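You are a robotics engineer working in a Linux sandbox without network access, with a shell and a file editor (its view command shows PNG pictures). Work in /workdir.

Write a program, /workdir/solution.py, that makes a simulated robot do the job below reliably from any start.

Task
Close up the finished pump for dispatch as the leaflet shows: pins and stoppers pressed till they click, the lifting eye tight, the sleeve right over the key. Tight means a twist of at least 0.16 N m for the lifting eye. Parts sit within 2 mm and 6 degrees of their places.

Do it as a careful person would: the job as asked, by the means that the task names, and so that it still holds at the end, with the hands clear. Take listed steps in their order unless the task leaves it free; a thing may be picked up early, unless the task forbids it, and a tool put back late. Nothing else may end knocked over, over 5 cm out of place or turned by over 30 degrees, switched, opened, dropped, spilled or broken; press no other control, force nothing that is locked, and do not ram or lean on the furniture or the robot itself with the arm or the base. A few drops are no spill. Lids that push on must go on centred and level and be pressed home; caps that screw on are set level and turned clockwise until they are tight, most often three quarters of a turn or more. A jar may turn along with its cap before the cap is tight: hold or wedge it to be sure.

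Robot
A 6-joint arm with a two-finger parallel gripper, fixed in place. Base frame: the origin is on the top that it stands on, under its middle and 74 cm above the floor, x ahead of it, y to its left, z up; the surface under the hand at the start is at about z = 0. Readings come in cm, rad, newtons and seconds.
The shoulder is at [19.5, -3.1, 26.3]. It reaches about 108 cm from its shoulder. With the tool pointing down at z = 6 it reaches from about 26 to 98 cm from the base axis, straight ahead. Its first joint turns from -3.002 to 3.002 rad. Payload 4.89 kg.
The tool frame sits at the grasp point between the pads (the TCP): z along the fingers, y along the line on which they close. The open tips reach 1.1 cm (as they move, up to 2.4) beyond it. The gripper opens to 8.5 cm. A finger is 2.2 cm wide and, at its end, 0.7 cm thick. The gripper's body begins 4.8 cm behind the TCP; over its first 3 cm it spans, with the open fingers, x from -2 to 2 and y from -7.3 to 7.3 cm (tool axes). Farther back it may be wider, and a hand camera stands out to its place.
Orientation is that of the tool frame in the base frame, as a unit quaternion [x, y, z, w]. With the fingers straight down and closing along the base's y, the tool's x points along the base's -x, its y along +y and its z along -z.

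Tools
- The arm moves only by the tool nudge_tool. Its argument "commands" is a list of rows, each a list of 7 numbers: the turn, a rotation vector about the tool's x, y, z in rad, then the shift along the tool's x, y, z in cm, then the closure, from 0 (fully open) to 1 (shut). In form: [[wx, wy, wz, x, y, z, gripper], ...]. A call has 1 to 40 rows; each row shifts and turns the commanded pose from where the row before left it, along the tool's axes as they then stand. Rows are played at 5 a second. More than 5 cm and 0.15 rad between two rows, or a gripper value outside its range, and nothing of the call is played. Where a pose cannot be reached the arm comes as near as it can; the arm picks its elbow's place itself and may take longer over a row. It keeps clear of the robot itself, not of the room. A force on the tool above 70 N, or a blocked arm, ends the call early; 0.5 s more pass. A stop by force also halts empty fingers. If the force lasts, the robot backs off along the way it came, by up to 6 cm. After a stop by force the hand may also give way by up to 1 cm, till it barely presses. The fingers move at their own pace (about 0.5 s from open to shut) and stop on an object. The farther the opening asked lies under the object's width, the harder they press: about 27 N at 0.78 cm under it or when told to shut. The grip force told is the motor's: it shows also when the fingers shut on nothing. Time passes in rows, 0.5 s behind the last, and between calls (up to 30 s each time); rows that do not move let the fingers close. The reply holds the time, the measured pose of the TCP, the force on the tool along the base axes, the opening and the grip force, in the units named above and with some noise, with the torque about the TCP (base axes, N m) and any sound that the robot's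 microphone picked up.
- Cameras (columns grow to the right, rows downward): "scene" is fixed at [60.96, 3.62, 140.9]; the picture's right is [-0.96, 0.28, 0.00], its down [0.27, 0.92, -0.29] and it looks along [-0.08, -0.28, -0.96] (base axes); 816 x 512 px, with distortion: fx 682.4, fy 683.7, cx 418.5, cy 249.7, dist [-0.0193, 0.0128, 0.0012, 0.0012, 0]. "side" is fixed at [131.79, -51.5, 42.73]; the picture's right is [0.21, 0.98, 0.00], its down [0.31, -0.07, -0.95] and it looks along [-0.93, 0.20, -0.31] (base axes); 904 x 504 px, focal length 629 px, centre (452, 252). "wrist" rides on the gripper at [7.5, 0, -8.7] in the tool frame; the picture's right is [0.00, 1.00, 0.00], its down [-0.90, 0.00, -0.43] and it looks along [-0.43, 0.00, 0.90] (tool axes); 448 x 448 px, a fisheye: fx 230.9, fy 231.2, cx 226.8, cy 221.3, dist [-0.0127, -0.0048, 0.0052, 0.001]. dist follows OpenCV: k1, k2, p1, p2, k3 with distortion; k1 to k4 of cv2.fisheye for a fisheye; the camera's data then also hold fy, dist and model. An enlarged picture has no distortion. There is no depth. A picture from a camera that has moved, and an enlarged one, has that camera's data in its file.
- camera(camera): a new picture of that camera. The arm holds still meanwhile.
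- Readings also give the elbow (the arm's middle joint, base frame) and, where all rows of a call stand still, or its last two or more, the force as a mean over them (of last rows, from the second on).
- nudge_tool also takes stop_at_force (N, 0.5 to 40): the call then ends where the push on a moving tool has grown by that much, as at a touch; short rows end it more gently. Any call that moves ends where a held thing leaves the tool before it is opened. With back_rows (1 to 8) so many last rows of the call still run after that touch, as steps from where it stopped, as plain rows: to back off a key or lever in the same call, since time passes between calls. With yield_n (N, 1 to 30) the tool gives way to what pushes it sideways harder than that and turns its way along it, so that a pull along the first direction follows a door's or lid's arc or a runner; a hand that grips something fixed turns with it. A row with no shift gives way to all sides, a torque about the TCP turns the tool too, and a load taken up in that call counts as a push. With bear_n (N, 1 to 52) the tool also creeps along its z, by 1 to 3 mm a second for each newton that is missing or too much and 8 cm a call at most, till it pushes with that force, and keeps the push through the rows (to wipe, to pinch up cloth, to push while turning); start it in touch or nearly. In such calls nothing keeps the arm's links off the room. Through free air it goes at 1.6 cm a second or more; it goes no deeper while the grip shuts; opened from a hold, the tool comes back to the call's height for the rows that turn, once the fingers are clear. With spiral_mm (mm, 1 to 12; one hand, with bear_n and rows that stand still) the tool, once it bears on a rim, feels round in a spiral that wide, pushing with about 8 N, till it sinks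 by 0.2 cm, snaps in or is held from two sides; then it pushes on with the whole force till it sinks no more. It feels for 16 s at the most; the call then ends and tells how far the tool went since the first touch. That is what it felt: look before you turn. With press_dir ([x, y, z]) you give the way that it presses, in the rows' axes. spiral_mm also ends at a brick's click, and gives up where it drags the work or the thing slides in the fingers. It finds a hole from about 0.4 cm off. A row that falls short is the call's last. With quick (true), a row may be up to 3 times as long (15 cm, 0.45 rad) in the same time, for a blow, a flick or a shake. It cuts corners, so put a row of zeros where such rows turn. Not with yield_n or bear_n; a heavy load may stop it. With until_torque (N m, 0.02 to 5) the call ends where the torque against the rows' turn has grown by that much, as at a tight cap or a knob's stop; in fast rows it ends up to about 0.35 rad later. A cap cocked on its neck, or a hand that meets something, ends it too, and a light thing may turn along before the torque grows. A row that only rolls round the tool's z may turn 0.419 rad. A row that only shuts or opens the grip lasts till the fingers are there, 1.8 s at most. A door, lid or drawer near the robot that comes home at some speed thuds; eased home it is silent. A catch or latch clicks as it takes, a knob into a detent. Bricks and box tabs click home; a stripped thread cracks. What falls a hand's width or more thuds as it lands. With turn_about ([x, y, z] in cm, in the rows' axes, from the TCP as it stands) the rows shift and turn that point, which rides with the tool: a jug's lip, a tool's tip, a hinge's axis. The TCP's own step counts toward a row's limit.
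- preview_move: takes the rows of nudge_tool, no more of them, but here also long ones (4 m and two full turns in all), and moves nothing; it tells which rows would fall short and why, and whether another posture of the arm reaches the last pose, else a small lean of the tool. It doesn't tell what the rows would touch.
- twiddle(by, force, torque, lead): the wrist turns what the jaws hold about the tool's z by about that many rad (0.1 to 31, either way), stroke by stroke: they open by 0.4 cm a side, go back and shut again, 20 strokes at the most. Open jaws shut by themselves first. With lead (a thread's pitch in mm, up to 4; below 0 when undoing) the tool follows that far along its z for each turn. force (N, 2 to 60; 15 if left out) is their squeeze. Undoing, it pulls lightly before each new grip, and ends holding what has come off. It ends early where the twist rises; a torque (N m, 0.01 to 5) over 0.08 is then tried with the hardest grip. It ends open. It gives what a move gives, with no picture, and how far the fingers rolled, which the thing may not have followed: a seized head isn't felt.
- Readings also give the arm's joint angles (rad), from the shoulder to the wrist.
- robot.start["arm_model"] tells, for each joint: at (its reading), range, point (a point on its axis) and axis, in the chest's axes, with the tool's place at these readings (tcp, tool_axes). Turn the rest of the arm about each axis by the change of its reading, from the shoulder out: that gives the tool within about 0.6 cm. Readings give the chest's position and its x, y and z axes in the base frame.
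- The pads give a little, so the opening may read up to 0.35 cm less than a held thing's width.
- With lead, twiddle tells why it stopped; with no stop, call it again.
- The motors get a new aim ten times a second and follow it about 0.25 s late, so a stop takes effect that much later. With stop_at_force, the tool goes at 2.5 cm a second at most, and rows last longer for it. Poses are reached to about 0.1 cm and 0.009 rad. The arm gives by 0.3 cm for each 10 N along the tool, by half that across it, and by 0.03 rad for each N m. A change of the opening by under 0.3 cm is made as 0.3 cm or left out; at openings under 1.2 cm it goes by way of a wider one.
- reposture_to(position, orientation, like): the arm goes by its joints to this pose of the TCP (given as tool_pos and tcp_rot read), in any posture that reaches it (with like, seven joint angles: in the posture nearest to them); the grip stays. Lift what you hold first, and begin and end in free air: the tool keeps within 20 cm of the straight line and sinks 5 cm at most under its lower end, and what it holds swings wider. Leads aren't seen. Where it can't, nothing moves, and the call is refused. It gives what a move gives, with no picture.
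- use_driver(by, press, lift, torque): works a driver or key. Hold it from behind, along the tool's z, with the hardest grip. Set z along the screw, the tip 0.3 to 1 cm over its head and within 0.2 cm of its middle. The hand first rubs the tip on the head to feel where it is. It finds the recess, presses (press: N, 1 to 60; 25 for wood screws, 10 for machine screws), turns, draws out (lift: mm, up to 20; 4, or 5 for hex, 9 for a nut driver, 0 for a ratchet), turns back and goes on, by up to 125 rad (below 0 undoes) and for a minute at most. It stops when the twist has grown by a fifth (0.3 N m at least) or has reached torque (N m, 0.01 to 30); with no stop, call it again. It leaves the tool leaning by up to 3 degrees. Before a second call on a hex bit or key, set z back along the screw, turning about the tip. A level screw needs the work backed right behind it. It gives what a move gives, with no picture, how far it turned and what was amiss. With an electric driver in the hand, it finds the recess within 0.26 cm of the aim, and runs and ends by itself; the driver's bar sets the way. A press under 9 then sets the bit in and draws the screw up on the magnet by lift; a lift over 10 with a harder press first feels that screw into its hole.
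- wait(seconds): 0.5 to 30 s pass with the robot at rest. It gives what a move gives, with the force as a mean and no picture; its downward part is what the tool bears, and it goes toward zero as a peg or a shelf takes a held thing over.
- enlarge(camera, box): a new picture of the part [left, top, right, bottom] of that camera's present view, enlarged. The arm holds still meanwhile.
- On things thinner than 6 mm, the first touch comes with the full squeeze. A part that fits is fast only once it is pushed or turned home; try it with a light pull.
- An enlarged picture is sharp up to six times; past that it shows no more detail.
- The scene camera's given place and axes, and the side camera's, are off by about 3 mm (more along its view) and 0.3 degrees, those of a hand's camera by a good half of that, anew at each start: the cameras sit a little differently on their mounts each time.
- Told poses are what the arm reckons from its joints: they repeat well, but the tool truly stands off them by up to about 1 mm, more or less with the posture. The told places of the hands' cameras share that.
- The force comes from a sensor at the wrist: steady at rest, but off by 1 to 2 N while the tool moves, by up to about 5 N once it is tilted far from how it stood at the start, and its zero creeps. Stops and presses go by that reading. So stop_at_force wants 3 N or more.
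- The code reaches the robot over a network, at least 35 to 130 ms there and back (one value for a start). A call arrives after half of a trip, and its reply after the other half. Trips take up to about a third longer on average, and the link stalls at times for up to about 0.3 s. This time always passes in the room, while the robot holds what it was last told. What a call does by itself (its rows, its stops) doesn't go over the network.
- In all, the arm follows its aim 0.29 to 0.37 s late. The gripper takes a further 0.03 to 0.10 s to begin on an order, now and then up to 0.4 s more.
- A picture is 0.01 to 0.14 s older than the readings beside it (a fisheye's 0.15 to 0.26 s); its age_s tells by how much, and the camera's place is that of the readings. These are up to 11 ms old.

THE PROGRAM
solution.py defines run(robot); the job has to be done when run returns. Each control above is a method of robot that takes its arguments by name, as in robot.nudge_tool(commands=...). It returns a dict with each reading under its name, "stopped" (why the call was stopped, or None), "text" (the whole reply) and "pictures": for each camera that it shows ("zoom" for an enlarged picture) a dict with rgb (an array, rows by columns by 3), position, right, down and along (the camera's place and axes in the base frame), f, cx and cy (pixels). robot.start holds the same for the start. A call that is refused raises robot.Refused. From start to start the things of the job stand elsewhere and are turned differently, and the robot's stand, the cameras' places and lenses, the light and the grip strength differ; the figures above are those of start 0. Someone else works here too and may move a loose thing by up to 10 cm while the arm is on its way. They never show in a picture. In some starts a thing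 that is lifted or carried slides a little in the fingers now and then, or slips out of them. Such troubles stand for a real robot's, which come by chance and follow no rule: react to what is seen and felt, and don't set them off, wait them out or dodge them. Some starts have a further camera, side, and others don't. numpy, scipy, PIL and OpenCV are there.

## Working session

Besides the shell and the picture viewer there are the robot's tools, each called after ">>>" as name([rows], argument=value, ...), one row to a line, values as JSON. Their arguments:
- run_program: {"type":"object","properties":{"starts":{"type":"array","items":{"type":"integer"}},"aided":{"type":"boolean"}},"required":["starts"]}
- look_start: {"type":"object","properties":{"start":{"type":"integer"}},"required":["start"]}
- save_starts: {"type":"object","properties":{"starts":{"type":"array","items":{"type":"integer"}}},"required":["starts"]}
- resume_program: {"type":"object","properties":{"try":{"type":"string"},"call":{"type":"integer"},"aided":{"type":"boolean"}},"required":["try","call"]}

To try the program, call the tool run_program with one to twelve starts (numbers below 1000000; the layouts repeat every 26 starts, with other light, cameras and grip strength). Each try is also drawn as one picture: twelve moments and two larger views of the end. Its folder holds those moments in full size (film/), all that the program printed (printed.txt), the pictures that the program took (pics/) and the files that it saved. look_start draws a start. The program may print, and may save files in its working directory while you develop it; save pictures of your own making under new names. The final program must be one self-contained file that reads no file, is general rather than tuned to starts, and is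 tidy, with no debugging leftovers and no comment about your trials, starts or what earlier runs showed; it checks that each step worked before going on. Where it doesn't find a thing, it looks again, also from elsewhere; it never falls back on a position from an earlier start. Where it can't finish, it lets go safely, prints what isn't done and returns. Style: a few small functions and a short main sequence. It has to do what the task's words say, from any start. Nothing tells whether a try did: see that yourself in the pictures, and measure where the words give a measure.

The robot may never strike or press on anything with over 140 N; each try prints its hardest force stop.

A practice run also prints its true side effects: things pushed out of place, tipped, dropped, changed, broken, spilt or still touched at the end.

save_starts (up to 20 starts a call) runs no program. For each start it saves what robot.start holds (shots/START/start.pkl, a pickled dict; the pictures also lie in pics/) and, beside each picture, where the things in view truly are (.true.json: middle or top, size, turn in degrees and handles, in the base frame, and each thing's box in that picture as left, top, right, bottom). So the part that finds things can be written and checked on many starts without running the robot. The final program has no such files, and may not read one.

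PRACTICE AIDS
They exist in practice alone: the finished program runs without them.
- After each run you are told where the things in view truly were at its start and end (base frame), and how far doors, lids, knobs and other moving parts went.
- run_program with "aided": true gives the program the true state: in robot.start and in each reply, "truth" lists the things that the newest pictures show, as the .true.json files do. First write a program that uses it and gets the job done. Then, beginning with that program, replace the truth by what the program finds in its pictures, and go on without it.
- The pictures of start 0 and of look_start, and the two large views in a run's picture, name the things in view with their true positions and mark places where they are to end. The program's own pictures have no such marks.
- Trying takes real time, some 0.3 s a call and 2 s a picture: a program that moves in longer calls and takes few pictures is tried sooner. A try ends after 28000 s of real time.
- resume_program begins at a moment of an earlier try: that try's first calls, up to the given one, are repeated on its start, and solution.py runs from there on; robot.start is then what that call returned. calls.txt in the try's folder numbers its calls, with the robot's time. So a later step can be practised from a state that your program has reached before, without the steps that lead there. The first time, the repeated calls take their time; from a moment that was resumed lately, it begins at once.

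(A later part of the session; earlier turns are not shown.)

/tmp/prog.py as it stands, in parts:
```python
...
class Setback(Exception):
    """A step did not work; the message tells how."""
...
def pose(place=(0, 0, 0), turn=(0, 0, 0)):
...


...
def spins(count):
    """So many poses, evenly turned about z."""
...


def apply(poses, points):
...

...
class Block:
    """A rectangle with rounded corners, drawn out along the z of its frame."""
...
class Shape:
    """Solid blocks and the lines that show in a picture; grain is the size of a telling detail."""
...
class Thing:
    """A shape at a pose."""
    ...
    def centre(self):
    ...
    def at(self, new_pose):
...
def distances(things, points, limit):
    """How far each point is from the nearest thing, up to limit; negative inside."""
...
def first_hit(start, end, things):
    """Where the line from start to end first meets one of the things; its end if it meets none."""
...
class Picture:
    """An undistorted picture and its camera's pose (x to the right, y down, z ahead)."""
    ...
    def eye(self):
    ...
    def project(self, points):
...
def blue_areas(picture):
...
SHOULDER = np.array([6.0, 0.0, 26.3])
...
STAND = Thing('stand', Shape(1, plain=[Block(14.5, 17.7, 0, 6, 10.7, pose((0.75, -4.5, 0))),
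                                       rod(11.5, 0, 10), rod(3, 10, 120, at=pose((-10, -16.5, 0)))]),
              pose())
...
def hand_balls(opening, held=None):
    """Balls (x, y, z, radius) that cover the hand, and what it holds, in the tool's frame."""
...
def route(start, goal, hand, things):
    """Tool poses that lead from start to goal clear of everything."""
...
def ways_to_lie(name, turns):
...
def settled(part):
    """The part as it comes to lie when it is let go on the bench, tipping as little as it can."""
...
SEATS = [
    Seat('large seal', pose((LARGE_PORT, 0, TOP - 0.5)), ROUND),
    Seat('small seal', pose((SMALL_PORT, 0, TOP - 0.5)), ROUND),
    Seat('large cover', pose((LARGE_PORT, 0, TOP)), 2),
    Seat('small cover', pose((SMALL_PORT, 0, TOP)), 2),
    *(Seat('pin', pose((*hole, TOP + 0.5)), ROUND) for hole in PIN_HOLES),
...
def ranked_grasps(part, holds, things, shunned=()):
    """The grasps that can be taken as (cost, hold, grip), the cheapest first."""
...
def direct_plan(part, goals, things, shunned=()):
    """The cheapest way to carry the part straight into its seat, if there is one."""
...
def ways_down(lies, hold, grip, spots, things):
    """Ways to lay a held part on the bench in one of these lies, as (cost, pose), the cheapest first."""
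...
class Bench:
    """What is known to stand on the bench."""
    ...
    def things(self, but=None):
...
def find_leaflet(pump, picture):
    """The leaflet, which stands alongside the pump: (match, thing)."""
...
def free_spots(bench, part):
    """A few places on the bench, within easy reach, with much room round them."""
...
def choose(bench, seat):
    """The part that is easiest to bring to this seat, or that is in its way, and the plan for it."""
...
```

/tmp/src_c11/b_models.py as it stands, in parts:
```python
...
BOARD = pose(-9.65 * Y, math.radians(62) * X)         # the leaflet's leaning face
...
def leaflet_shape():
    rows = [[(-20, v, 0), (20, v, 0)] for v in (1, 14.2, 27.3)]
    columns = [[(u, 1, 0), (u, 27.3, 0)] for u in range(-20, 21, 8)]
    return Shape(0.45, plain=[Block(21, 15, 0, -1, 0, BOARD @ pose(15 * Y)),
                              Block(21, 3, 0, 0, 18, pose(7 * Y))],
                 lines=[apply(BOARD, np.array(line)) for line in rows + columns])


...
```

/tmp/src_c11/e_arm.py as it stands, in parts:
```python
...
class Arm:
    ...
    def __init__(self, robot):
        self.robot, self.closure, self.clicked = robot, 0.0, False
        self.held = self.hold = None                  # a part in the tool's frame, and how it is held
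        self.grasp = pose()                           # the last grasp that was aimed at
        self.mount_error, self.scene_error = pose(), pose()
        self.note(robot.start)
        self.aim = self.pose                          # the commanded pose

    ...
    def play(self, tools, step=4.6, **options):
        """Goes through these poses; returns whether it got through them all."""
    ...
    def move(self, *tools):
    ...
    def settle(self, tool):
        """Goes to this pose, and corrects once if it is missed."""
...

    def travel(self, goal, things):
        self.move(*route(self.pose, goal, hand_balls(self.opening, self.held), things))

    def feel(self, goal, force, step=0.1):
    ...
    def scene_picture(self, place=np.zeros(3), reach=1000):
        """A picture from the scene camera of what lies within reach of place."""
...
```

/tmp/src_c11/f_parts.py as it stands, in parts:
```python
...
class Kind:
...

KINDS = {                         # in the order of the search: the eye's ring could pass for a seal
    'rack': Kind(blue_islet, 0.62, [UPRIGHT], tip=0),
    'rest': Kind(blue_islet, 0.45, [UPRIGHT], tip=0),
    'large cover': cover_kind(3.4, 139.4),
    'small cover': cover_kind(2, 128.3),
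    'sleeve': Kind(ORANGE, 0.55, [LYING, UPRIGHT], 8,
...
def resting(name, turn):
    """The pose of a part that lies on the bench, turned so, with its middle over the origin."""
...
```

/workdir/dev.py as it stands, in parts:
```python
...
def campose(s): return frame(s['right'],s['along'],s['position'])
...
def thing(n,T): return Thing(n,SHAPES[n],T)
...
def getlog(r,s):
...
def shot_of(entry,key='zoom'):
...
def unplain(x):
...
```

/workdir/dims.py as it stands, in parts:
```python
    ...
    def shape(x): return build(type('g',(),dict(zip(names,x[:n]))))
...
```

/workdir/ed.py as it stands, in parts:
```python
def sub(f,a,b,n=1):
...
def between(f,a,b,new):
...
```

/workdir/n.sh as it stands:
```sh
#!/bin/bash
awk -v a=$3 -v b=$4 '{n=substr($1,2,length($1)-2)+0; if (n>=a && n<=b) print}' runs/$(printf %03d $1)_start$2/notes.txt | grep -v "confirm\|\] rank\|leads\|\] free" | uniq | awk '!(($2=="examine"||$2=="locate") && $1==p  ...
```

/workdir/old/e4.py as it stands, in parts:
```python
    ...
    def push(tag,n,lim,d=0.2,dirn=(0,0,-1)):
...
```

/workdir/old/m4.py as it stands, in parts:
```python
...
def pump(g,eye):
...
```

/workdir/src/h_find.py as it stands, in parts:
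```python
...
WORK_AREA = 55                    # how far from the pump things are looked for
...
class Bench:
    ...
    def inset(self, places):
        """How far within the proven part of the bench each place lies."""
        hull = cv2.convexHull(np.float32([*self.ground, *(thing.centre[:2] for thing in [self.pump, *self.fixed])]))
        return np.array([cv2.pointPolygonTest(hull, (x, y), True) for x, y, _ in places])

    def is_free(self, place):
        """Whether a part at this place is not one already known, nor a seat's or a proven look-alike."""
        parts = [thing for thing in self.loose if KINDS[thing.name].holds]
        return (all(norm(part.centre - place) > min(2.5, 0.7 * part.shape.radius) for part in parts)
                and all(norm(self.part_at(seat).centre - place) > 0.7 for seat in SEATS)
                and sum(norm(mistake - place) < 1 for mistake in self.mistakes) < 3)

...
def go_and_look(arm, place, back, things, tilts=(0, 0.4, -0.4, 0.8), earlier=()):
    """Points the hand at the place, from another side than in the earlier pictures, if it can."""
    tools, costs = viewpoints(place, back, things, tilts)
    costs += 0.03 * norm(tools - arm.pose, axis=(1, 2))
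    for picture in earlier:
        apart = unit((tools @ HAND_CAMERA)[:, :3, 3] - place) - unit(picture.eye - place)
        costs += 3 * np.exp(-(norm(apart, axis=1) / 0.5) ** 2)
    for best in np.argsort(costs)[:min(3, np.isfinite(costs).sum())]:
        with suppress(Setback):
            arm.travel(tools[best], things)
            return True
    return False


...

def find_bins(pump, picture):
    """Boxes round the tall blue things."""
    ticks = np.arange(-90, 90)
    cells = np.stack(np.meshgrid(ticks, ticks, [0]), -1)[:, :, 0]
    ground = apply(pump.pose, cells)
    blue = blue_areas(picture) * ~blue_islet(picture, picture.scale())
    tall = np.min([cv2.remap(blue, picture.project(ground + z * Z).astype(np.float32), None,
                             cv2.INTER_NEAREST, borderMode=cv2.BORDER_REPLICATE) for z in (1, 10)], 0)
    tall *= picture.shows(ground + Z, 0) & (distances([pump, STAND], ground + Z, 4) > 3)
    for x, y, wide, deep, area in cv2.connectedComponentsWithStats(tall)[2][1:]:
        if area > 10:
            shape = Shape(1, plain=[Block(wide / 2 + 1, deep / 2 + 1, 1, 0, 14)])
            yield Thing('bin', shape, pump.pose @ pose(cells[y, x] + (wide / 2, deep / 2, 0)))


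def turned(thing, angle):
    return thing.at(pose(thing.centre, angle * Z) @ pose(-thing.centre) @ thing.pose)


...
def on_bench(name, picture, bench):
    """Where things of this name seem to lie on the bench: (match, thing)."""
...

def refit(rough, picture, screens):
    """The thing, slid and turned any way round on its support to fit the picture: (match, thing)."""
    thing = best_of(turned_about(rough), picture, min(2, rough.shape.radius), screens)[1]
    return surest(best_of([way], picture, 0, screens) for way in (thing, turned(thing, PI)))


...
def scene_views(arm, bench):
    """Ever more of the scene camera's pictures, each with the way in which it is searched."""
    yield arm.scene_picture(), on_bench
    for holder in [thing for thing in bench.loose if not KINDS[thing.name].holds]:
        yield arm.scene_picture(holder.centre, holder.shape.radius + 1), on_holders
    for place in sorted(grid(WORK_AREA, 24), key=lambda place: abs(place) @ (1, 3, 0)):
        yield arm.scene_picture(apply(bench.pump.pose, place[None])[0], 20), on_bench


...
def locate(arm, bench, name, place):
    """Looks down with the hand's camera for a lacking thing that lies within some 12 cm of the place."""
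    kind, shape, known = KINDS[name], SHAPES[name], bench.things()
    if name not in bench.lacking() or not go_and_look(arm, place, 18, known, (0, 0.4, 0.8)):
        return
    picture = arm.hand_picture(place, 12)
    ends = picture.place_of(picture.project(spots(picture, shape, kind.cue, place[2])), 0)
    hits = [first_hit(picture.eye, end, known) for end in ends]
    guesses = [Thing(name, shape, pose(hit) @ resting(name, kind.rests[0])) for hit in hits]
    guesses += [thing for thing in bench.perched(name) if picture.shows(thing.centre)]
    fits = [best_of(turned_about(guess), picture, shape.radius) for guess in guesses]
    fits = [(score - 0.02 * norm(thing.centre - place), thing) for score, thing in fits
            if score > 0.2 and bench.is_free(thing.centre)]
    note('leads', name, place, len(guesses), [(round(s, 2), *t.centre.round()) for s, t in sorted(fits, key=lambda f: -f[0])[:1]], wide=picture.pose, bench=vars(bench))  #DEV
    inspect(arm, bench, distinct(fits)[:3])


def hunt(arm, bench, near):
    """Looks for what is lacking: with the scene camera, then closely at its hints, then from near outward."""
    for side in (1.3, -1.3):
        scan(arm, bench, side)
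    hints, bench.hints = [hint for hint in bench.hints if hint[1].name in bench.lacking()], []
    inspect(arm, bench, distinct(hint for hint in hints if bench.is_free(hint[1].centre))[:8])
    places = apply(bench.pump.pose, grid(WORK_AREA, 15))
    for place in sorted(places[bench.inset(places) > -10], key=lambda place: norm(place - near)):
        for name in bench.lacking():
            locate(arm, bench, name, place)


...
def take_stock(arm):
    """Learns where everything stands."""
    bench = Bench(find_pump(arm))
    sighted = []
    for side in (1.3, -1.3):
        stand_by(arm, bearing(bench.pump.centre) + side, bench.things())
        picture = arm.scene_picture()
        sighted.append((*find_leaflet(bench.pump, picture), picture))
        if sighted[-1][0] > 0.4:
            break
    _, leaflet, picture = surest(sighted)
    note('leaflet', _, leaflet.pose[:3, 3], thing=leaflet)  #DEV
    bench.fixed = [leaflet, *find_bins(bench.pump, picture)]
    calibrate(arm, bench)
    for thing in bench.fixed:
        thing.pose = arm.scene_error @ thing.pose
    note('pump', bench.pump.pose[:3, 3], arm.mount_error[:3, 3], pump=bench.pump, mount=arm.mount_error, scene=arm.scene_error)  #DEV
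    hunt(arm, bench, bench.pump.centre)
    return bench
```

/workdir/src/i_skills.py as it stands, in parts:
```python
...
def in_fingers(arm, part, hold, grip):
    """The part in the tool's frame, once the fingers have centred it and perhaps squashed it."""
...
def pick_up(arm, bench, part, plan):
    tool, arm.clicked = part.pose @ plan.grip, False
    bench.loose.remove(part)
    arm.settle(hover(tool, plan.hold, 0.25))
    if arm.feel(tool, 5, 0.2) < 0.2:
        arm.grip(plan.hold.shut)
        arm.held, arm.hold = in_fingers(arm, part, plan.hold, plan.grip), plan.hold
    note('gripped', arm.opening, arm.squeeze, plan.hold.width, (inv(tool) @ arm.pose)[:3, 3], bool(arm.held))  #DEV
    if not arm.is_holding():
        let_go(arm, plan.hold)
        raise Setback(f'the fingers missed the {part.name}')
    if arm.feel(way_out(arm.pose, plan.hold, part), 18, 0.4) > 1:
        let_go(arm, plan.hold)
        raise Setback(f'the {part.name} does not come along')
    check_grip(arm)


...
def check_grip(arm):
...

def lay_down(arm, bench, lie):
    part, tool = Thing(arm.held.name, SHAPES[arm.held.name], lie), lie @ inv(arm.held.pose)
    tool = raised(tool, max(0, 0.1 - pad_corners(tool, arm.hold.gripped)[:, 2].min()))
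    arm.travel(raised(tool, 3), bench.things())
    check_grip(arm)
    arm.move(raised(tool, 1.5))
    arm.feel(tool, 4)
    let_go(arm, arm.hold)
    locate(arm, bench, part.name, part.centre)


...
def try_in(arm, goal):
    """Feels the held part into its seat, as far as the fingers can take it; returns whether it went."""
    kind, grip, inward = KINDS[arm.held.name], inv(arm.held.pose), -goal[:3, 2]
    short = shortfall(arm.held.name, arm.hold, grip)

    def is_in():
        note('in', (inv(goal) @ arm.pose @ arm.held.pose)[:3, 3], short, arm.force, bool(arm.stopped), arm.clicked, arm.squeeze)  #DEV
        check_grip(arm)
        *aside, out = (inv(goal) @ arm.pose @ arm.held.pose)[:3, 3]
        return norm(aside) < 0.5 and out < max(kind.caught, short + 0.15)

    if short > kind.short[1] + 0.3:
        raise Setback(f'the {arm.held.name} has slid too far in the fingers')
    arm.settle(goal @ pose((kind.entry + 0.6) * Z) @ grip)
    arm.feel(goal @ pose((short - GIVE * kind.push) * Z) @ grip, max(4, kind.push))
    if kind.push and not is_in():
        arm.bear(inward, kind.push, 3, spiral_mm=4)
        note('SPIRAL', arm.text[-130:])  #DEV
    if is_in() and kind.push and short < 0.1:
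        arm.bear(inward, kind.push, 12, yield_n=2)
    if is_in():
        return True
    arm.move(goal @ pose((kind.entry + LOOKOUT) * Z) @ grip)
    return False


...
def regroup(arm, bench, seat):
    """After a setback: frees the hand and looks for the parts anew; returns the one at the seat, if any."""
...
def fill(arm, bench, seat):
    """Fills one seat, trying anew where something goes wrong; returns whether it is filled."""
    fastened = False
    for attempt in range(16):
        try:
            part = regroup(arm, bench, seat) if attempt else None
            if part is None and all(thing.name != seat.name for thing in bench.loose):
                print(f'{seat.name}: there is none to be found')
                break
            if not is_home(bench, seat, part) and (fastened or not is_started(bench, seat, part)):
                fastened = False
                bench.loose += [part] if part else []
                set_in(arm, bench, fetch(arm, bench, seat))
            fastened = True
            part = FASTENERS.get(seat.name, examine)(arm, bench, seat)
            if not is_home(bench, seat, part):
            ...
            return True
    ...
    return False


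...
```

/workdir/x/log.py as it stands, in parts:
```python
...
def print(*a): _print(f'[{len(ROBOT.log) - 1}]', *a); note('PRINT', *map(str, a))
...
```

```bash
cd /workdir && python - <<'EOF'
from ed import *
# the leaflet: its foot, and the room behind it
sub('src/b_models.py', """    return Shape(0.45, plain=[Block(21, 15, 0, -1, 0, BOARD @ pose(15 * Y)),
                              Block(21, 3, 0, 0, 18, pose(7 * Y))],
                 lines=[apply(BOARD, np.array(line)) for line in rows + columns])
""", """    board = Block(21, 15, 0, -12, 0, BOARD @ pose(15 * Y))
    behind = Block(21, 15, 0, 0, 26, pose(20 * Y))    # its props, and room that the hand has no use for
    return Shape(0.45, plain=[board, behind], lines=[apply(BOARD, np.array(line)) for line in rows + columns])
""")
between('src/h_find.py', 'def find_bins(', 'def turned(', '''def find_rear(pump, leaflet, picture):
    """The back of the bench, from where the blue bins begin: little of it is in sight, so the hand keeps out."""
    behind = pump.pose @ spins(2)[int((inv(pump.pose) @ leaflet.pose)[1, 3] < 0)]
    cells = np.stack(np.meshgrid(np.arange(-WORK_AREA, WORK_AREA), np.arange(20, 30), [0]), -1)[:, :, 0]
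    pixels = [picture.project(apply(behind, cells + z * Z)).astype(np.float32) for z in (1, 10)]
    tall = np.min([cv2.remap(blue_areas(picture), places, None, cv2.INTER_NEAREST) for places in pixels], 0)
    front = cells[tall.sum(1) > 3, 0, 1].min(initial=29) - 1.5
    return Thing('rear', Shape(1, plain=[Block(WORK_AREA + 20, 20, 0, 0, 14)]), behind @ pose((front + 20) * Y))


''')
sub('src/h_find.py', "bench.fixed = [leaflet, *find_bins(bench.pump, picture)]", "bench.fixed = [leaflet, find_rear(bench.pump, leaflet, picture)]")
sub('src/h_find.py', """        hull = cv2.convexHull(np.float32([*self.ground, *(thing.centre[:2] for thing in [self.pump, *self.fixed])]))
""", """        corners = np.vstack([apply(thing.pose, thing.shape.skin) for thing in [self.pump, *self.fixed]])
        hull = cv2.convexHull(np.float32([*self.ground, *corners[:, :2]]))
""")
sub('src/h_find.py', """        if sighted[-1][0] > 0.4:
""", """        if sighted[-1][0] > 0.5:
""")
# looking: no second try after the arm was stopped
sub('src/h_find.py', """        with suppress(Setback):
            arm.travel(tools[best], things)
            return True
    return False
""", """        with suppress(Setback):
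            return arm.play(arm.way_to(tools[best], things))
    return False
""")
sub('src/e_arm.py', """    def travel(self, goal, things):
        self.move(*route(self.pose, goal, hand_balls(self.opening, self.held), things))
""", """    def way_to(self, goal, things):
        return route(self.pose, goal, hand_balls(self.opening, self.held), things)

    def travel(self, goal, things):
        self.move(*self.way_to(goal, things))
""")
sub('src/h_find.py', """    hits = [first_hit(picture.eye, end, known) for end in ends]
    guesses = [Thing(name, shape, pose(hit) @ resting(name, kind.rests[0])) for hit in hits]
""", """    hits = [first_hit(picture.eye, end, known) for end in ends]
    guesses = [Thing(name, shape, pose(hit) @ resting(name, kind.rests[0])) for hit in hits if bench.is_open(hit)]
""")
sub('src/h_find.py', """    def is_free(self, place):
        \"\"\"Whether a part at this place is not one already known, nor a seat's or a proven look-alike.\"\"\"
        parts = [thing for thing in self.loose if KINDS[thing.name].holds]
        return (all(norm(part.centre - place) > min(2.5, 0.7 * part.shape.radius) for part in parts)
""", """    def is_open(self, place):
        \"\"\"Whether the hand has any business at this place.\"\"\"
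        return distances([STAND, *self.fixed], place + 0.1 * Z, 1) > 0

    def is_free(self, place):
        \"\"\"Whether a part at this place is not one already known, nor a seat's or a proven look-alike.\"\"\"
        parts = [thing for thing in self.loose if KINDS[thing.name].holds]
        return (self.is_open(place)
                and all(norm(part.centre - place) > min(2.5, 0.7 * part.shape.radius) for part in parts)
""")
sub('src/h_find.py', """    for place in sorted(places[bench.inset(places) > -10], key=lambda place: norm(place - near)):
""", """    for place in sorted(filter(bench.is_open, places[bench.inset(places) > -10]), key=lambda p: norm(p - near)):
""")
# holders first
sub('src/h_find.py', """def refit(rough""", """def unperched(name, picture, bench):
    \"\"\"Sightings on the bench of things that have no holder to be looked at first.\"\"\"
    return [] if KINDS[name].perches else on_bench(name, picture, bench)


def refit(rough""")
sub('src/h_find.py', "    yield arm.scene_picture(), on_bench\n", "    yield arm.scene_picture(), unperched\n")
EOF
grep -n "'key': Kind" -B3 -A12 src/f_parts.py
```

```text
90-                [('rack', (5.7, 0, 2.2))], entry=1.3, caught=1.1, astray=(0.3, 1.4), short=(0.8, 1), push=7),
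91-    'large seal': seal_kind(4.8, -5.2),
92-    'small seal': seal_kind(3.4, 1.2),
93:    'key': Kind(DARK, 0.55, [UPRIGHT, PI / 2 * X], 2, [Hold(0.65, [Y, -Y], 1, 0.32), Hold(0.65, [X, -X], 4, 0.32)],
94-                [('rest', (6.2, 0, 1.4))], entry=0.45, caught=0.2, rim=0.3, short=(0, 0.15), push=10,
95-                leans=[PI / 6 * X], tip=90),
96-    'pin': Kind(PALE, 0.5, [LYING, UPTURNED], ROUND,
97-                [Hold(0.65, ALL_ROUND, 1.4, 0.5), Hold(0.9, ALL_ROUND, 1.4, 0.5, risk=1),
98-                 Hold(0.6, slanted(ALL_ROUND, 22), 1.6, 0.5, risk=1, firm=False),
99-                 Hold(-0.2, [Z, -Z, *slanted(ALL_ROUND, 70)], 2.85, 0.5, firm=False)],
100-                [('rack', (*hole, 2.1)) for hole in RACK_HOLES],
101-                entry=1.6, caught=0.95, astray=(0.3, 1.05), short=(0, 0.85), push=10, leans=[2 * PI / 3 * Y]),
102-}
103-
104-
105-def resting(name, turn):
```

```bash
cd /workdir && python - <<'EOF'
from ed import *
s=open('src/f_parts.py').read()
a=s.index("    'key': Kind("); b=s.index("    'pin': Kind("); c=s.index("}\n\n\ndef resting")
s=s[:a]+s[b:c]+s[a:b]+s[c:]
s=s.replace("# in the order of the search: the eye's ring could pass for a seal","# in the order of the search: the eye could pass for a seal, a pin for the key")
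open('src/f_parts.py','w').write(s)
sub('src/b_models.py', "Block(21, 15, 0, 0, 26, pose(20 * Y))    #", "Block(21, 15, 0, -5, 26, pose(20 * Y))   #")
sub('src/h_find.py', "Block(WORK_AREA + 20, 20, 0, 0, 14)", "Block(WORK_AREA + 20, 20, 0, -5, 14)")
sub('src/h_find.py', "place + 0.1 * Z, 1) > 0", "place, 1) > 0")
# a grip that gives
sub('src/e_arm.py', """        self.grasp = pose()                           # the last grasp that was aimed at
""", """        self.grasp = pose()                           # the last grasp that was aimed at
        self.first_opening = 0.0                      # as the fingers shut on the part
""")
sub('src/i_skills.py', """        arm.held, arm.hold = in_fingers(arm, part, plan.hold, plan.grip), plan.hold
""", """        arm.held, arm.hold = in_fingers(arm, part, plan.hold, plan.grip), plan.hold
        arm.first_opening = arm.opening
""")
sub('src/i_skills.py', """def lay_down(arm""", """def check_bite(arm):
    \"\"\"A part that has slid to the pads' edge, so that they have closed in, would spring out under a push.\"\"\"
    check_grip(arm)
    if arm.opening < arm.first_opening - 0.1 and not arm.hold.soft:
        raise Setback(f'the {arm.held.name} is barely held')


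def lay_down(arm""")
sub('src/i_skills.py', """    arm.settle(goal @ pose((kind.entry + 0.6) * Z) @ grip)
""", """    arm.settle(goal @ pose((kind.entry + 0.6) * Z) @ grip)
    check_bite(arm)
""")
sub('src/i_skills.py', """    if kind.push and not is_in():
""", """    if kind.push and not is_in():
        check_bite(arm)
""")
sub('src/i_skills.py', """    fastened = False
    for attempt in range(16):
        try:
            part = regroup(arm, bench, seat) if attempt else None
            if part is None and all(thing.name != seat.name for thing in bench.loose):
                print(f'{seat.name}: there is none to be found')
                break
""", """    fastened = missed = False
    for attempt in range(16):
        try:
            part = regroup(arm, bench, seat) if attempt else None
            if part is None and all(thing.name != seat.name for thing in bench.loose):
                if missed:
                    break
                missed = True                         # it may have been taken for another part
                bench.mistakes += [thing.centre for thing in bench.loose if KINDS[thing.name].holds]
                raise Setback('there is none in sight')
""")
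EOF
export OPENBLAS_NUM_THREADS=1; python t49.py 0 > /tmp/o0 & python t49.py 1 > /tmp/o1; wait; cat /tmp/o0 /tmp/o1 | awk '{printf "%s %s %s | ", $2,$5,$0 ~ /x/ ? "" : ""; n=split($0,a,"["); print "[" a[2] "[" a[4]}' | paste - - 
```

```text
48 0.71  | [0.45 0.58] [-5. 34.  0. -9.] 4.5	50 0.65  | [0.62 0.47] [-6. 32. -0.  5.] 4.5
62 0.83  | [0.68 0.42] [-2. 24. -0. -9.] 3.5	64 0.74  | [0.55 0.49] [  0.  35.  -0. -20.] 3.7
67 0.67  | [0.51 0.46] [ 4. 32. -0. 19.] 4.3	78 0.6  | [0.47 0.5 ] [-3. 30.  0.  3.] 4.0
80 0.76  | [0.63 0.62] [-3. 29.  0.  3.] 4.1	82 0.42  | [0.32 0.28] [ 1. 27. -0. -2.] 3.6
84 0.59  | [0.39 0.47] [-1. 37.  0.  1.] 3.5	86 0.71  | [0.58 0.51] [ 1. 37.  0.  8.] 3.4
88 0.68  | [0.5  0.46] [-2. 24.  0. -9.] 3.7	100 0.75  | [0.63 0.54] [-5. 34.  0. -9.] 4.5
90 0.67  | [0.5  0.58] [ -0.  36.   0. -20.] 4.3	92 0.57  | [0.43 0.36] [-4. 25.  0. -5.] 4.0
94 0.6  | [0.37 0.42] [ 2. 20.  0. -2.] 4.1	96 0.74  | [0.62 0.49] [ 7. 35.  0. -0.] 4.6
98 0.55  | [0.28 0.42] [-6. 33.  0. -3.] 4.6	102 0.61  | [0.57 0.43] [-5. 32.  0.  6.] 4.4
104 0.68  | [0.55 0.52] [-3. 29. -0.  3.] 4.0	106 0.77  | [0.54 0.61] [-3. 28. -0.  3.] 4.1
108 0.75  | [0.61 0.59] [ 0. 26. -0. -3.] 4.3	110 0.63  | [0.42 0.5 ] [-1. 37.  0.  0.] 4.3
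112 0.63  | [0.45 0.5 ] [ 1. 37.  0.  8.] 4.3	49 0.57  | [0.53 0.4 ] [-7. 22. -0. -6.] 4.3
51 0.68  | [0.47 0.55] [-3. 34.  0.  9.] 4.3	63 0.57  | [0.37 0.37] [-7. 26. -0.  3.] 3.9
66 0.57  | [0.49 0.38] [-4. 27.  0. -6.] 3.7	72 0.61  | [0.47 0.48] [-6. 35.  0. -6.] 4.5
79 0.56  | [0.37 0.41] [-2. 29.  0. 19.] 3.9	81 0.63  | [0.43 0.42] [ 3. 34.  0. 20.] 4.0
83 0.73  | [0.72 0.47] [  5.  35.   0. -16.] 3.9	85 0.57  | [0.42 0.34] [-6. 35. -0.  3.] 3.3
87 0.72  | [0.6  0.51] [ -2.  35.   0. -16.] 3.5	89 0.75  | [0.6 0.6] [-7. 26.  0.  3.] 3.6
101 0.68  | [0.51 0.5 ] [-7. 22.  0. -6.] 4.1	91 0.69  | [0.61 0.5 ] [ 3. 28. -0. -4.] 4.0
93 0.71  | [0.55 0.55] [ 4. 33. -0. 19.] 4.4	95 0.67  | [0.47 0.53] [ -1.  28.  -0. -19.] 4.5
97 0.65  | [0.47 0.46] [-6. 35.  0.  2.] 4.7	99 0.65  | [0.51 0.45] [ 1. 30.  0.  1.] 4.6
103 0.65  | [0.56 0.46] [-3. 35.  0.  9.] 4.8	105 0.65  | [0.49 0.51] [-2. 29.  0. 19.] 4.0
107 0.61  | [0.47 0.44] [ 2. 34.  0. 21.] 4.0	109 0.69  | [0.52 0.49] [  5.  35.   0. -15.] 4.3
111 0.75  | [0.52 0.65] [-6. 34.  0.  3.] 4.5	113 0.66  | [0.5  0.53] [ -2.  35.   0. -16.] 4.6
```

```bash
cd /workdir && cat > t52.py <<'EOF'
from dev import *
part=int(sys.argv[1])
for d in sorted(glob.glob('runs/03[45]_start*'))[part::2]:
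    r,s=d.split('/')[1].split('_start'); L,N=getlog(r,s)
    i,a,k=[(i,a,k) for i,a,k in N if a[0]=='leaflet'][0]
    k2=[k for i,a,k in N if a[0]=='pump' and 'pump' in k][0]; pump=unplain(k2['pump']); pump.pose=inv(k2['scene'])@pump.pose
    j=max(j for j in range(i+1) if L[j][0]=='enlarge'); sh=shot_of(L[j]); p=Picture(sh,campose(sh))
    sc,leaf=find_leaflet(pump,p); rear=find_rear(pump,leaf,p)
    out=[]
    front=(inv(pump.pose)@rear.pose)[1,3]-20
    for t in (leaf,rear): t.pose=k2['scene']@t.pose
    for n,(i,a,k) in enumerate(N):
        if a[0]=='STATE' and a[1] in (2,3,9,10,11,12,14):
            st=unplain(k['state']); b=Bench(**st['bench']); b.fixed=[leaf,rear]
            old=[aa for _,aa,_ in N[n:n+6] if aa[0]=='PLAN']
            if not old: continue
            if a[1]==14:
                m=[kk for _,aa,kk in N[n:n+3] if aa[0]=='mouth']
            try: _,plan=choose(b,SEATS[a[1]]); c=plan.cost
            except Setback: c=99
            if a[1]!=14 and abs(c-old[0][2])>0.5 or c>30: out.append((a[1],round(float(old[0][2]),1),round(float(c),1)))
    print(s,round(sc,2),'front',round(front,1),out,flush=True)
EOF
export OPENBLAS_NUM_THREADS=1; time (python t52.py 0 > /tmp/o0 & python t52.py 1 > /tmp/o1; wait); cat /tmp/o0 /tmp/o1
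```

```text
100 0.75 front 27.5 []
90 0.67 front 27.5 []
92 0.57 front 27.5 []
94 0.6 front 27.5 []
96 0.74 front 27.5 []
98 0.55 front 27.5 [(9, 7.8, 7.1)]
102 0.61 front 27.5 []
104 0.68 front 26.5 []
106 0.77 front 27.5 []
108 0.75 front 26.5 [(12, 13.9, 42.9)]
110 0.63 front 27.5 []
112 0.63 front 27.5 []
101 0.68 front 27.5 []
91 0.69 front 26.5 []
93 0.71 front 27.5 [(9, 8.1, 7.4)]
95 0.67 front 27.5 []
97 0.65 front 27.5 []
99 0.65 front 27.5 []
103 0.65 front 27.5 [(12, 9.3, 11.1)]
105 0.65 front 27.5 []
107 0.61 front 27.5 []
109 0.69 front 27.5 []
111 0.75 front 27.5 []
113 0.66 front 27.5 []
real	2m24.077s
user	4m39.724s
sys	0m0.523s
```

```bash
cd /workdir && cat > t53.py <<'EOF'
from dev import *
def state(r,s,seat):
    L,N=getlog(r,s)
    i,a,k=[(i,a,k) for i,a,k in N if a[0]=='leaflet'][0]
    k2=[k for i,a,k in N if a[0]=='pump' and 'pump' in k][0]; pump=unplain(k2['pump']); pump.pose=inv(k2['scene'])@pump.pose
    j=max(j for j in range(i+1) if L[j][0]=='enlarge'); sh=shot_of(L[j]); p=Picture(sh,campose(sh))
    sc,leaf=find_leaflet(pump,p); rear=find_rear(pump,leaf,p)
    for t in (leaf,rear): t.pose=k2['scene']@t.pose
    st=[unplain(k['state']) for i,a,k in N if a[0]=='STATE' and a[1]==seat][0]; b=Bench(**st['bench']); b.fixed=[leaf,rear]
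    return b
if __name__=='__main__':
  for r,s in ((35,108),(31,82),(35,103),(35,104),(35,106),(34,98),(34,99),(34,90)):
    try: b=state(r,s,12)
    except IndexError: continue
    P=inv(b.pump.pose); eye=[t for t in b.loose if t.name=='eye'][0]
    sp=free_spots(b,eye)
    part,plan=choose(b,SEATS[12])
    print(s,'eye',apply(P,eye.centre[None]).round(),'spots',apply(P,np.array(sp))[:,:2].round().tolist(),[round(norm((q-SHOULDER)[:2])) for q in sp],'plan',round(plan.cost,1),plan.hold.width,(P@plan.goal)[:3,3].round(),plan.goal[:3,2].round(2),np.degrees(np.arccos(-np.array([(part.pose @ plan.grip)[2, 2], (plan.goal @ plan.grip)[2, 2]]))).round())
    print('   ',[(round(c,1),h.width) for c,h,g in ranked_grasps(eye,KINDS['eye'].holds,b.things(but=eye))][:12])
EOF
OPENBLAS_NUM_THREADS=1 python t53.py; ./n.sh 31 82 560 720 | grep -E "PLAN|gripped|PRINT|locate"
```

```text
108 eye [[40. -6.  1.]] spots [[-22.0, 8.0], [-14.0, 10.0], [-22.0, -4.0], [4.0, 10.0]] [79, 71, 78, 54] plan 42.9 5.3 [-23.  -4.   1.] [-0.85  0.49 -0.21] [45. 45.]
    [(np.float64(7.7), 5.3), (np.float64(8.1), 5.3), (np.float64(8.4), 5.3), (np.float64(8.9), 5.3), (np.float64(9.7), 5.3), (np.float64(11.1), 5.3), (np.float64(11.7), 5.3), (np.float64(11.8), 5.3)]
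82 eye [[40. -6.  1.]] spots [[-22.0, 8.0], [-14.0, 10.0], [-22.0, -4.0], [-0.0, 10.0]] [79, 71, 78, 58] plan 43.0 5.3 [-23.  -4.   1.] [-0.85  0.49 -0.21] [45. 45.]
    [(np.float64(7.7), 5.3), (np.float64(8.3), 5.3), (np.float64(8.7), 5.3), (np.float64(9.1), 5.3), (np.float64(9.8), 5.3), (np.float64(11.0), 5.3)]
103 eye [[46.  2.  1.]] spots [[6.0, 16.0], [-4.0, 16.0], [16.0, 16.0], [-32.0, 18.0]] [69, 60, 78, 40] plan 11.1 3.8 [-3. 16.  1.] [-0.49 -0.85 -0.21] [53. 53.]
    [(np.float64(1.5), 3.8), (np.float64(1.6), 3.8), (np.float64(6.8), 5.3)]
104 eye [[ 43. -15.   1.]] spots [[-16.0, 10.0], [4.0, 12.0], [-24.0, 6.0], [-20.0, -8.0]] [73, 54, 80, 76] plan 8.5 3.8 [-20.  -7.   1.] [ 0.49  0.85 -0.21] [45. 45.]
    [(np.float64(2.1), 3.8), (np.float64(3.1), 3.8), (np.float64(3.7), 3.8), (np.float64(5.9), 3.8), (np.float64(8.5), 0.92), (np.float64(9.5), 0.92), (np.float64(9.8), 5.3), (np.float64(9.9), 5.3), (np.float64(13.0), 5.3), (np.float64(13.0), 5.3), (np.float64(13.1), 5.3), (np.float64(13.4), 5.3)]
98 eye [[35. -4.  1.]] spots [[-14.0, 14.0], [-0.0, 14.0], [20.0, 14.0], [10.0, 14.0]] [72, 59, 42, 50] plan 11.5 0.92 [ 1. 14.  1.] [ 0.98  0.   -0.21] [45. 45.]
    [(np.float64(5.7), 0.92), (np.float64(6.0), 0.92), (np.float64(6.1), 0.92), (np.float64(6.2), 0.92), (np.float64(6.2), 0.92), (np.float64(6.2), 0.92), (np.float64(7.1), 5.3), (np.float64(7.2), 5.3), (np.float64(7.4), 5.3), (np.float64(7.8), 5.3), (np.float64(8.2), 5.3), (np.float64(8.4), 5.3)]
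99 eye [[ 37. -12.   4.]] spots [[-14.0, 12.0], [2.0, 12.0], [10.0, 14.0], [20.0, 12.0]] [72, 56, 49, 39] plan 1.6 3.8 [ 1. -0. 13.] [-0. -0.  1.] [38. 38.]
    [(np.float64(0.7), 3.8), (np.float64(0.8), 3.8), (np.float64(0.9), 3.8), (np.float64(0.9), 3.8), (np.float64(1.0), 3.8), (np.float64(1.0), 3.8), (np.float64(1.1), 3.8), (np.float64(1.2), 3.8), (np.float64(1.7), 3.8), (np.float64(4.2), 0.88)]
90 eye [[ 34. -10.   4.]] spots [[-12.0, 16.0], [2.0, 14.0], [-24.0, -4.0], [26.0, 16.0]] [71, 57, 78, 38] plan 1.6 3.8 [ 1.  0. 13.] [ 0. -0.  1.] [38. 38.]
    [(np.float64(0.7), 3.8), (np.float64(0.8), 3.8), (np.float64(0.9), 3.8), (np.float64(1.0), 3.8), (np.float64(1.1), 3.8), (np.float64(1.1), 3.8), (np.float64(1.4), 3.8), (np.float64(2.0), 3.8), (np.float64(3.7), 3.8), (np.float64(4.5), 0.88), (np.float64(5.1), 0.88)]
[568] PLAN eye 19.52 False [18.16 -9.7   0.95] width 5.3 tilts [45. 45.]
[574] gripped 5.08 21.5 5.3 [-0.09  0.08 -0.19] True
[575] PRINT eye: the arm was stopped: stopped in row 2: the held thing left the tool; the commanded pose is now the measured one
[590] locate eye 0.6 [17.31 -9.29  0.94] [-0.32  0.92 -0.21]
[590] PLAN eye 23.7 False [17.31 -9.29  0.94] width 5.3 tilts [45. 45.]
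[596] gripped 5.25 24.5 5.3 [-0.01 -0.02  0.03] True
[608] locate eye 0.75 [ 13.8  -37.42   0.96] [ 0.49  0.85 -0.21]
[608] PLAN eye 5.99 True [ 13.8  -37.42   0.96] width 3.8 tilts [30. 72.]
[614] gripped 3.74 27.3 3.8 [-0.04  0.04 -0.03] True
[708] PLAN key 0.31 True [ 52.47 -31.67   1.85] width 1 tilts [0. 0.]
[715] gripped 1.01 27.3 1 [0.04 0.02 0.05] True
[716] PRINT key: the arm was stopped: stopped in row 2: the held thing left the tool; the commanded pose is now the measured one
```

```bash
cd /workdir && cat > t54.py <<'EOF'
from t53 import *
import dev
b=state(35,108,12); P=inv(b.pump.pose); eye=[t for t in b.loose if t.name=='eye'][0]; things=b.things(but=eye)
goals=b.pump.pose@SEATS[12].pose@spins(24)
ranked=ranked_grasps(eye,KINDS['eye'].holds,things); lies=ways_to_lie('eye',KINDS['eye'].rests)
for xy in [(-22,8),(-14,10),(-22,-4),(4,10),(24,16),(22,12),(20,0),(16,12),(10,-12),(16,-12),(20,-10),(-14,-8),(0,-10)]:
    spot=apply(b.pump.pose,np.array([[*xy,0.]]))[0]*(1,1,0)
    room=distances(things,spot+0.3*Z,10)-eye.shape.radius
    res=[]
    for cost,hold,grip in ranked[:2]:
        for more,lie in ways_down(lies,hold,grip,[spot],things):
            on=direct_plan(settled(eye.at(lie)),goals,things)
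            res.append((round(more,1),round(on.cost,1) if on else None))
    print(xy,round(norm((spot-SHOULDER)[:2])),'room',room.round(1),'inset',b.inset([spot]).round(1),str(res).replace('np.float64',''))
EOF
OPENBLAS_NUM_THREADS=1 python t54.py
```

```text
(-22, 8) 79 room 7.3 inset [17.] [((3.8), None), ((1.7), None), ((1.9), None)]
(-14, 10) 71 room 4.6 inset [22.8] [((3.6), None), ((0.6), None), ((1.9), None), ((5.8), None)]
(-22, -4) 78 room 5.7 inset [6.8] [((2.2), None), ((4.6), (3.2)), ((0.7), (3.2)), ((1.1), None), ((1.6), None)]
(4, 10) 54 room 3.6 inset [24.8] []
(24, 16) 38 room 0.5 inset [29.6] []
(22, 12) 38 room 1.0 inset [25.9] [((1.4), None)]
(20, 0) 36 room 1.6 inset [14.] []
(16, 12) 43 room 1.1 inset [26.2] []
(10, -12) 46 room 3.4 inset [2.5] [((0.7), (2.5)), ((1.0), None), ((1.1), None), ((1.5), (3.7)), ((3.9), None), ((0.5), (2.5)), ((0.7), None), ((0.8), None), ((1.0), (3.7)), ((1.8), None)]
(16, -12) 40 room 1.8 inset [2.2] [((0.7), (3.1)), ((1.4), None), ((7.0), None), ((7.3), None), ((0.5), (3.1)), ((1.0), None), ((1.5), None), ((3.0), None), ((5.2), None)]
(20, -10) 36 room -2.2 inset [4.] []
(-14, -8) 70 room -1.1 inset [5.] [((2.8), None), ((4.1), None), ((1.4), None), ((3.8), None)]
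(0, -10) 56 room -0.8 inset [4.9] [((3.4), None), ((6.7), None), ((1.6), None), ((1.7), None), ((7.0), None), ((10.7), None)]
```

```bash
cd /workdir && ls && wc -l src/*.py && cat src/g_plan.py
```

```text
__pycache__
b_.py
build.sh
cal12.pkl
cal6.pkl
cl.py
cv.py
dev.py
dims.py
e1.py
e2.py
e3.py
ed.py
ef.py
eye.pkl
final.sh
fix.pkl
lay.pkl
lay.py
leaf12.pkl
lg.py
lgv.py
mk.py
mk2.py
n.sh
nt.sh
old
pics
q.py
runs
sh.py
shots
solution.py
sq.py
src
start0
t1.py
t10.py
t11.py
t12.py
t13.py
t14.py
t15.py
t16.py
t17.py
t18.py
t19.py
t2.py
t20.py
t21.py
t22.py
t23.py
t24.py
t25.py
t26.py
t27.py
t28.py
t29.py
t3.py
t30.py
t31.py
t32.py
t33.py
t34.py
t35.py
t36.py
t37.py
t38.py
t39.py
t4.py
t40.py
t41.py
t42.py
t43.py
t44.py
t45.py
t46.py
t47.py
t48.py
t49.py
t5.py
t50.py
t51.py
t52.py
t53.py
t54.py
t6.py
t7.py
t8.py
t9.py
tools.py
v
vw.py
x
zs.py
  177 src/a_geometry.py
  103 src/b_models.py
  266 src/c_vision.py
  187 src/d_body.py
  112 src/e_arm.py
  148 src/f_parts.py
  163 src/g_plan.py
  385 src/h_find.py
  409 src/i_skills.py
 1950 total


# ---------------------------------------------------------------- choosing grasps

TILTS = np.radians([0, 15, -15, 30, -30, 38, -38, 45, -45, 53, -53, 60, -60])
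LEVEL = 0.22                      # how far from level the fingers may close
LOOKOUT = 2.0                     # how far before its seat a part is looked at


@dataclass
class Plan:
    """How to take a part, and the pose to bring it to."""
    hold: Hold
    grip: np.ndarray              # the tool in the part's frame
    goal: np.ndarray
    cost: float
    seated: bool                  # false if the part is only laid down for a better grasp


def grasps(part, holds):
    """Every (hold, tool pose) that closes level on the part, with the pads just deep enough."""
    off_centre = [(replace(hold, aside=aside, risk=hold.risk + 2), 0.0)
                  for hold in holds for aside in (-0.7, 0.7) if not hold.soft]
    for hold, tilt in [*itertools.product(holds, TILTS), *off_centre]:
        ground = part.pose @ pose(turn=UPTURNED) if hold.under else pose()
        lie = inv(ground) @ part.pose
        point = apply(lie, hold.height * Z[None])[0]
        sin, cos = math.sin(abs(tilt)), math.cos(tilt)
        behind = hold.bite * sin / cos
        before = min(hold.bite * cos / max(sin, 1e-6), 2.2 / cos - behind)
        slopes = abs(np.array(hold.axes) @ part.pose[2, :3])
        for axis in np.array(hold.axes)[slopes < min(LEVEL, slopes.min() + 0.05)]:
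            across = unit(lie[:3, :3] @ axis * (1, 1, 0))
            ahead = math.copysign(1, tilt) * np.cross(across, Z)
            z = sin * ahead - cos * Z
            tip = point + (1.1 * sin - hold.bite) * Z + (1.1 * cos + (behind - before) / 2 + hold.aside) * ahead
            yield hold, ground @ frame(np.cross(across, z), z, tip - tip_reach(hold.width) * z + hold.nudge * across)


def is_on_pump(part):
    return part.centre[2] > 5


def hover(tools, hold, share=1.0):
    """Tool poses drawn back and up from a part, without bringing a finger nearer to it."""
    back = share * (hold.rise * tools[..., 2, :3] * (1, 0, 1) - 4 * Z)
    result = tools.copy()
    result[..., :3, 3] = apply(tools, back[..., None, :])[..., 0, :]
    return result


def way_out(tools, hold, part):
    """The tool poses at which the part has come clear of where it lay."""
    if part.name == 'sleeve' and is_on_pump(part):
        return pose(part.pose[:3, 2] * (KINDS[part.name].entry + LOOKOUT)) @ tools
    return raised(tools, 3.5) if hold.rise else hover(tools, hold)


def pad_corners(tool, width):
    return apply(tool, np.array([(x, 0, tip_reach(width)) for x in (-1.1, 1.1)]))


def shortfall(name, hold, grip):
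    """How far from home the part stands when the pads come down to its seat's rim."""
    kind = KINDS[name]
    return max(kind.short[0], kind.rim + 0.1 - pad_corners(grip, hold.gripped)[:, 2].min())


def sight_cost(tools, place, things):
    """A cost for each tool pose whose camera can't see the place."""
    eyes = (tools @ HAND_CAMERA)[:, None, :3, 3]
    rays = place + unit(eyes - place) * np.arange(3, 20, 0.8)[:, None]
    return 3.0 * (distances(things, rays, 1).min(1) < 0.9)


def visit_cost(tools, hold, place, things, more=()):
    """The cost of coming to each tool pose with the fingers open, and of leaving it."""
    hand = hand_balls(hold.wide)
    cost = crowding(tools, hand, things) + 0.8 * np.arccos(-tools[:, 2, 2].clip(-1, 1)) ** 2
    for station in (hover(tools, hold), hover(tools, hold, 0.3), raised(tools, hold.rise), *more):
        open_ = np.isfinite(cost)
        cost[open_] += 0.2 * crowding(station[open_], hand, things)
    return cost + sight_cost(hover(tools, hold), place, things)


def scoop_cost(tools, hold, things):
    """A cost for each tool pose in which the closing fingers might catch another part as well."""
    jaws = np.array([(x, y, tip_reach(hold.width) - back) for x in (-1, 0, 1) for back in (0, 0.7)
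                     for y in np.linspace(-0.5, 0.5, 7) * hold.wide])
    parts = [thing for thing in things if thing.name in KINDS and KINDS[thing.name].holds]
    return 8 * np.exp(-distances(parts, apply(tools, jaws), 3).min(1).clip(0) / 0.25)


def ranked_grasps(part, holds, things, shunned=()):
    """The grasps that can be taken as (cost, hold, grip), the cheapest first."""
    ranked = []
    for hold, group in itertools.groupby(grasps(part, holds), lambda grasp: grasp[0]):
        tools = np.array([tool for _, tool in group])
        costs = visit_cost(tools, hold, part.centre, things, [way_out(tools, hold, part)])
        costs += hold.risk + scoop_cost(tools, hold, things)
        hand = hand_balls(hold.wide)
        costs[(distances([part], apply(tools, hand[:, :3] - hold.nudge * Y), 5) < hand[:, 3] - 0.05).any(1)] = np.inf
        if hold.soft:
            costs += 3 * crowding(raised(tools, 0.1), hand_balls(hold.shut), things)
        for bad, turn in itertools.product(shunned, spins(2)):
            costs += 6 * np.exp(-norm(tools - bad @ turn, axis=(1, 2)) / 0.7)
        ranked += [(cost, hold, inv(part.pose) @ tool) for cost, tool in zip(costs, tools) if cost < np.inf]
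    return sorted(ranked, key=lambda grasp: grasp[0])


def best_way_in(name, hold, grip, goals, things):
    """Of the part's alike poses in its seat, the cheapest for this grip: (cost, pose)."""
    kind, short = KINDS[name], shortfall(name, hold, grip)
    if short > kind.short[1] + 1e-6:
        return np.inf, None
    ends, midway, before = (goals @ pose(out * Z) @ grip
                            for out in (short, kind.entry / 2 + 1, kind.entry + LOOKOUT))
    costs = visit_cost(ends, hold, goals[0, :3, 3], things, [midway, before]) + 0.5 * short
    return costs.min(), goals[costs.argmin()]


def direct_plan(part, goals, things, shunned=()):
    """The cheapest way to carry the part straight into its seat, if there is one."""
    best, holds = None, [hold for hold in KINDS[part.name].holds if hold.firm]
    for cost, hold, grip in ranked_grasps(part, holds, things, shunned)[:40]:
        if best and cost >= best.cost - 0.3:
            break
        more, goal = best_way_in(part.name, hold, grip, goals, things)
        if cost + more < (best.cost if best else np.inf):
            best = Plan(hold, grip, goal, cost + more, True)
    return best


def ways_down(lies, hold, grip, spots, things):
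    """Ways to lay a held part on the bench in one of these lies, as (cost, pose), the cheapest first."""
    lies = [lie for lie in lies if abs((lie @ grip)[2, 1]) < LEVEL and (lie @ grip)[2, 2] < -0.45]
    ways = []
    for spot, lie in itertools.product(spots, lies):
        drop = max(0, 0.1 - pad_corners(lie @ grip, hold.gripped)[:, 2].min())
        if drop < 0.7:
            goals = pose(spot) @ spins(12) @ lie
            ways += zip(visit_cost(raised(goals @ grip, drop), hold, spot + Z, things) + 2 * drop, goals)
    return sorted((way for way in ways if way[0] < np.inf), key=lambda way: way[0])


def detour_plan(part, goals, things, spots, shunned=()):
    """A way to lay the part down so that it can go to its seat from there, or at least lies better."""
    kind, makeshift = KINDS[part.name], None
    cramped = [replace(hold, rise=0, nudge=nudge, risk=abs(nudge)) for hold in kind.holds for nudge in (-0.7, 0, 0.7)]
    ranked = ranked_grasps(part, kind.holds, things, shunned) or ranked_grasps(part, cramped, things, shunned)
    for turn in sorted([*kind.rests, *kind.leans], key=lambda turn: norm(turn - kind.rests[0])):
        lies = ways_to_lie(part.name, [turn])
        options = ((cost, hold, grip, ways_down(lies, hold, grip, spots, things)) for cost, hold, grip in ranked)
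        for cost, hold, grip, ways in itertools.islice((option for option in options if option[3]), 12):
            outcomes = [(3 + cost + more, lie, settled(part.at(lie))) for more, lie in ways[:24:2]]
            plans = [Plan(hold, grip, lie, price + onward.cost, False) for price, lie, laid in outcomes
                     if (onward := direct_plan(laid, goals, things))]
            if plans:
                return min(plans, key=lambda plan: plan.cost)
            if makeshift is None:
                price, lie, _ = max(outcomes, key=lambda outcome: len(ranked_grasps(outcome[2], kind.holds, things)))
                makeshift = Plan(hold, grip, lie, 30 + price, False)
    return makeshift
```

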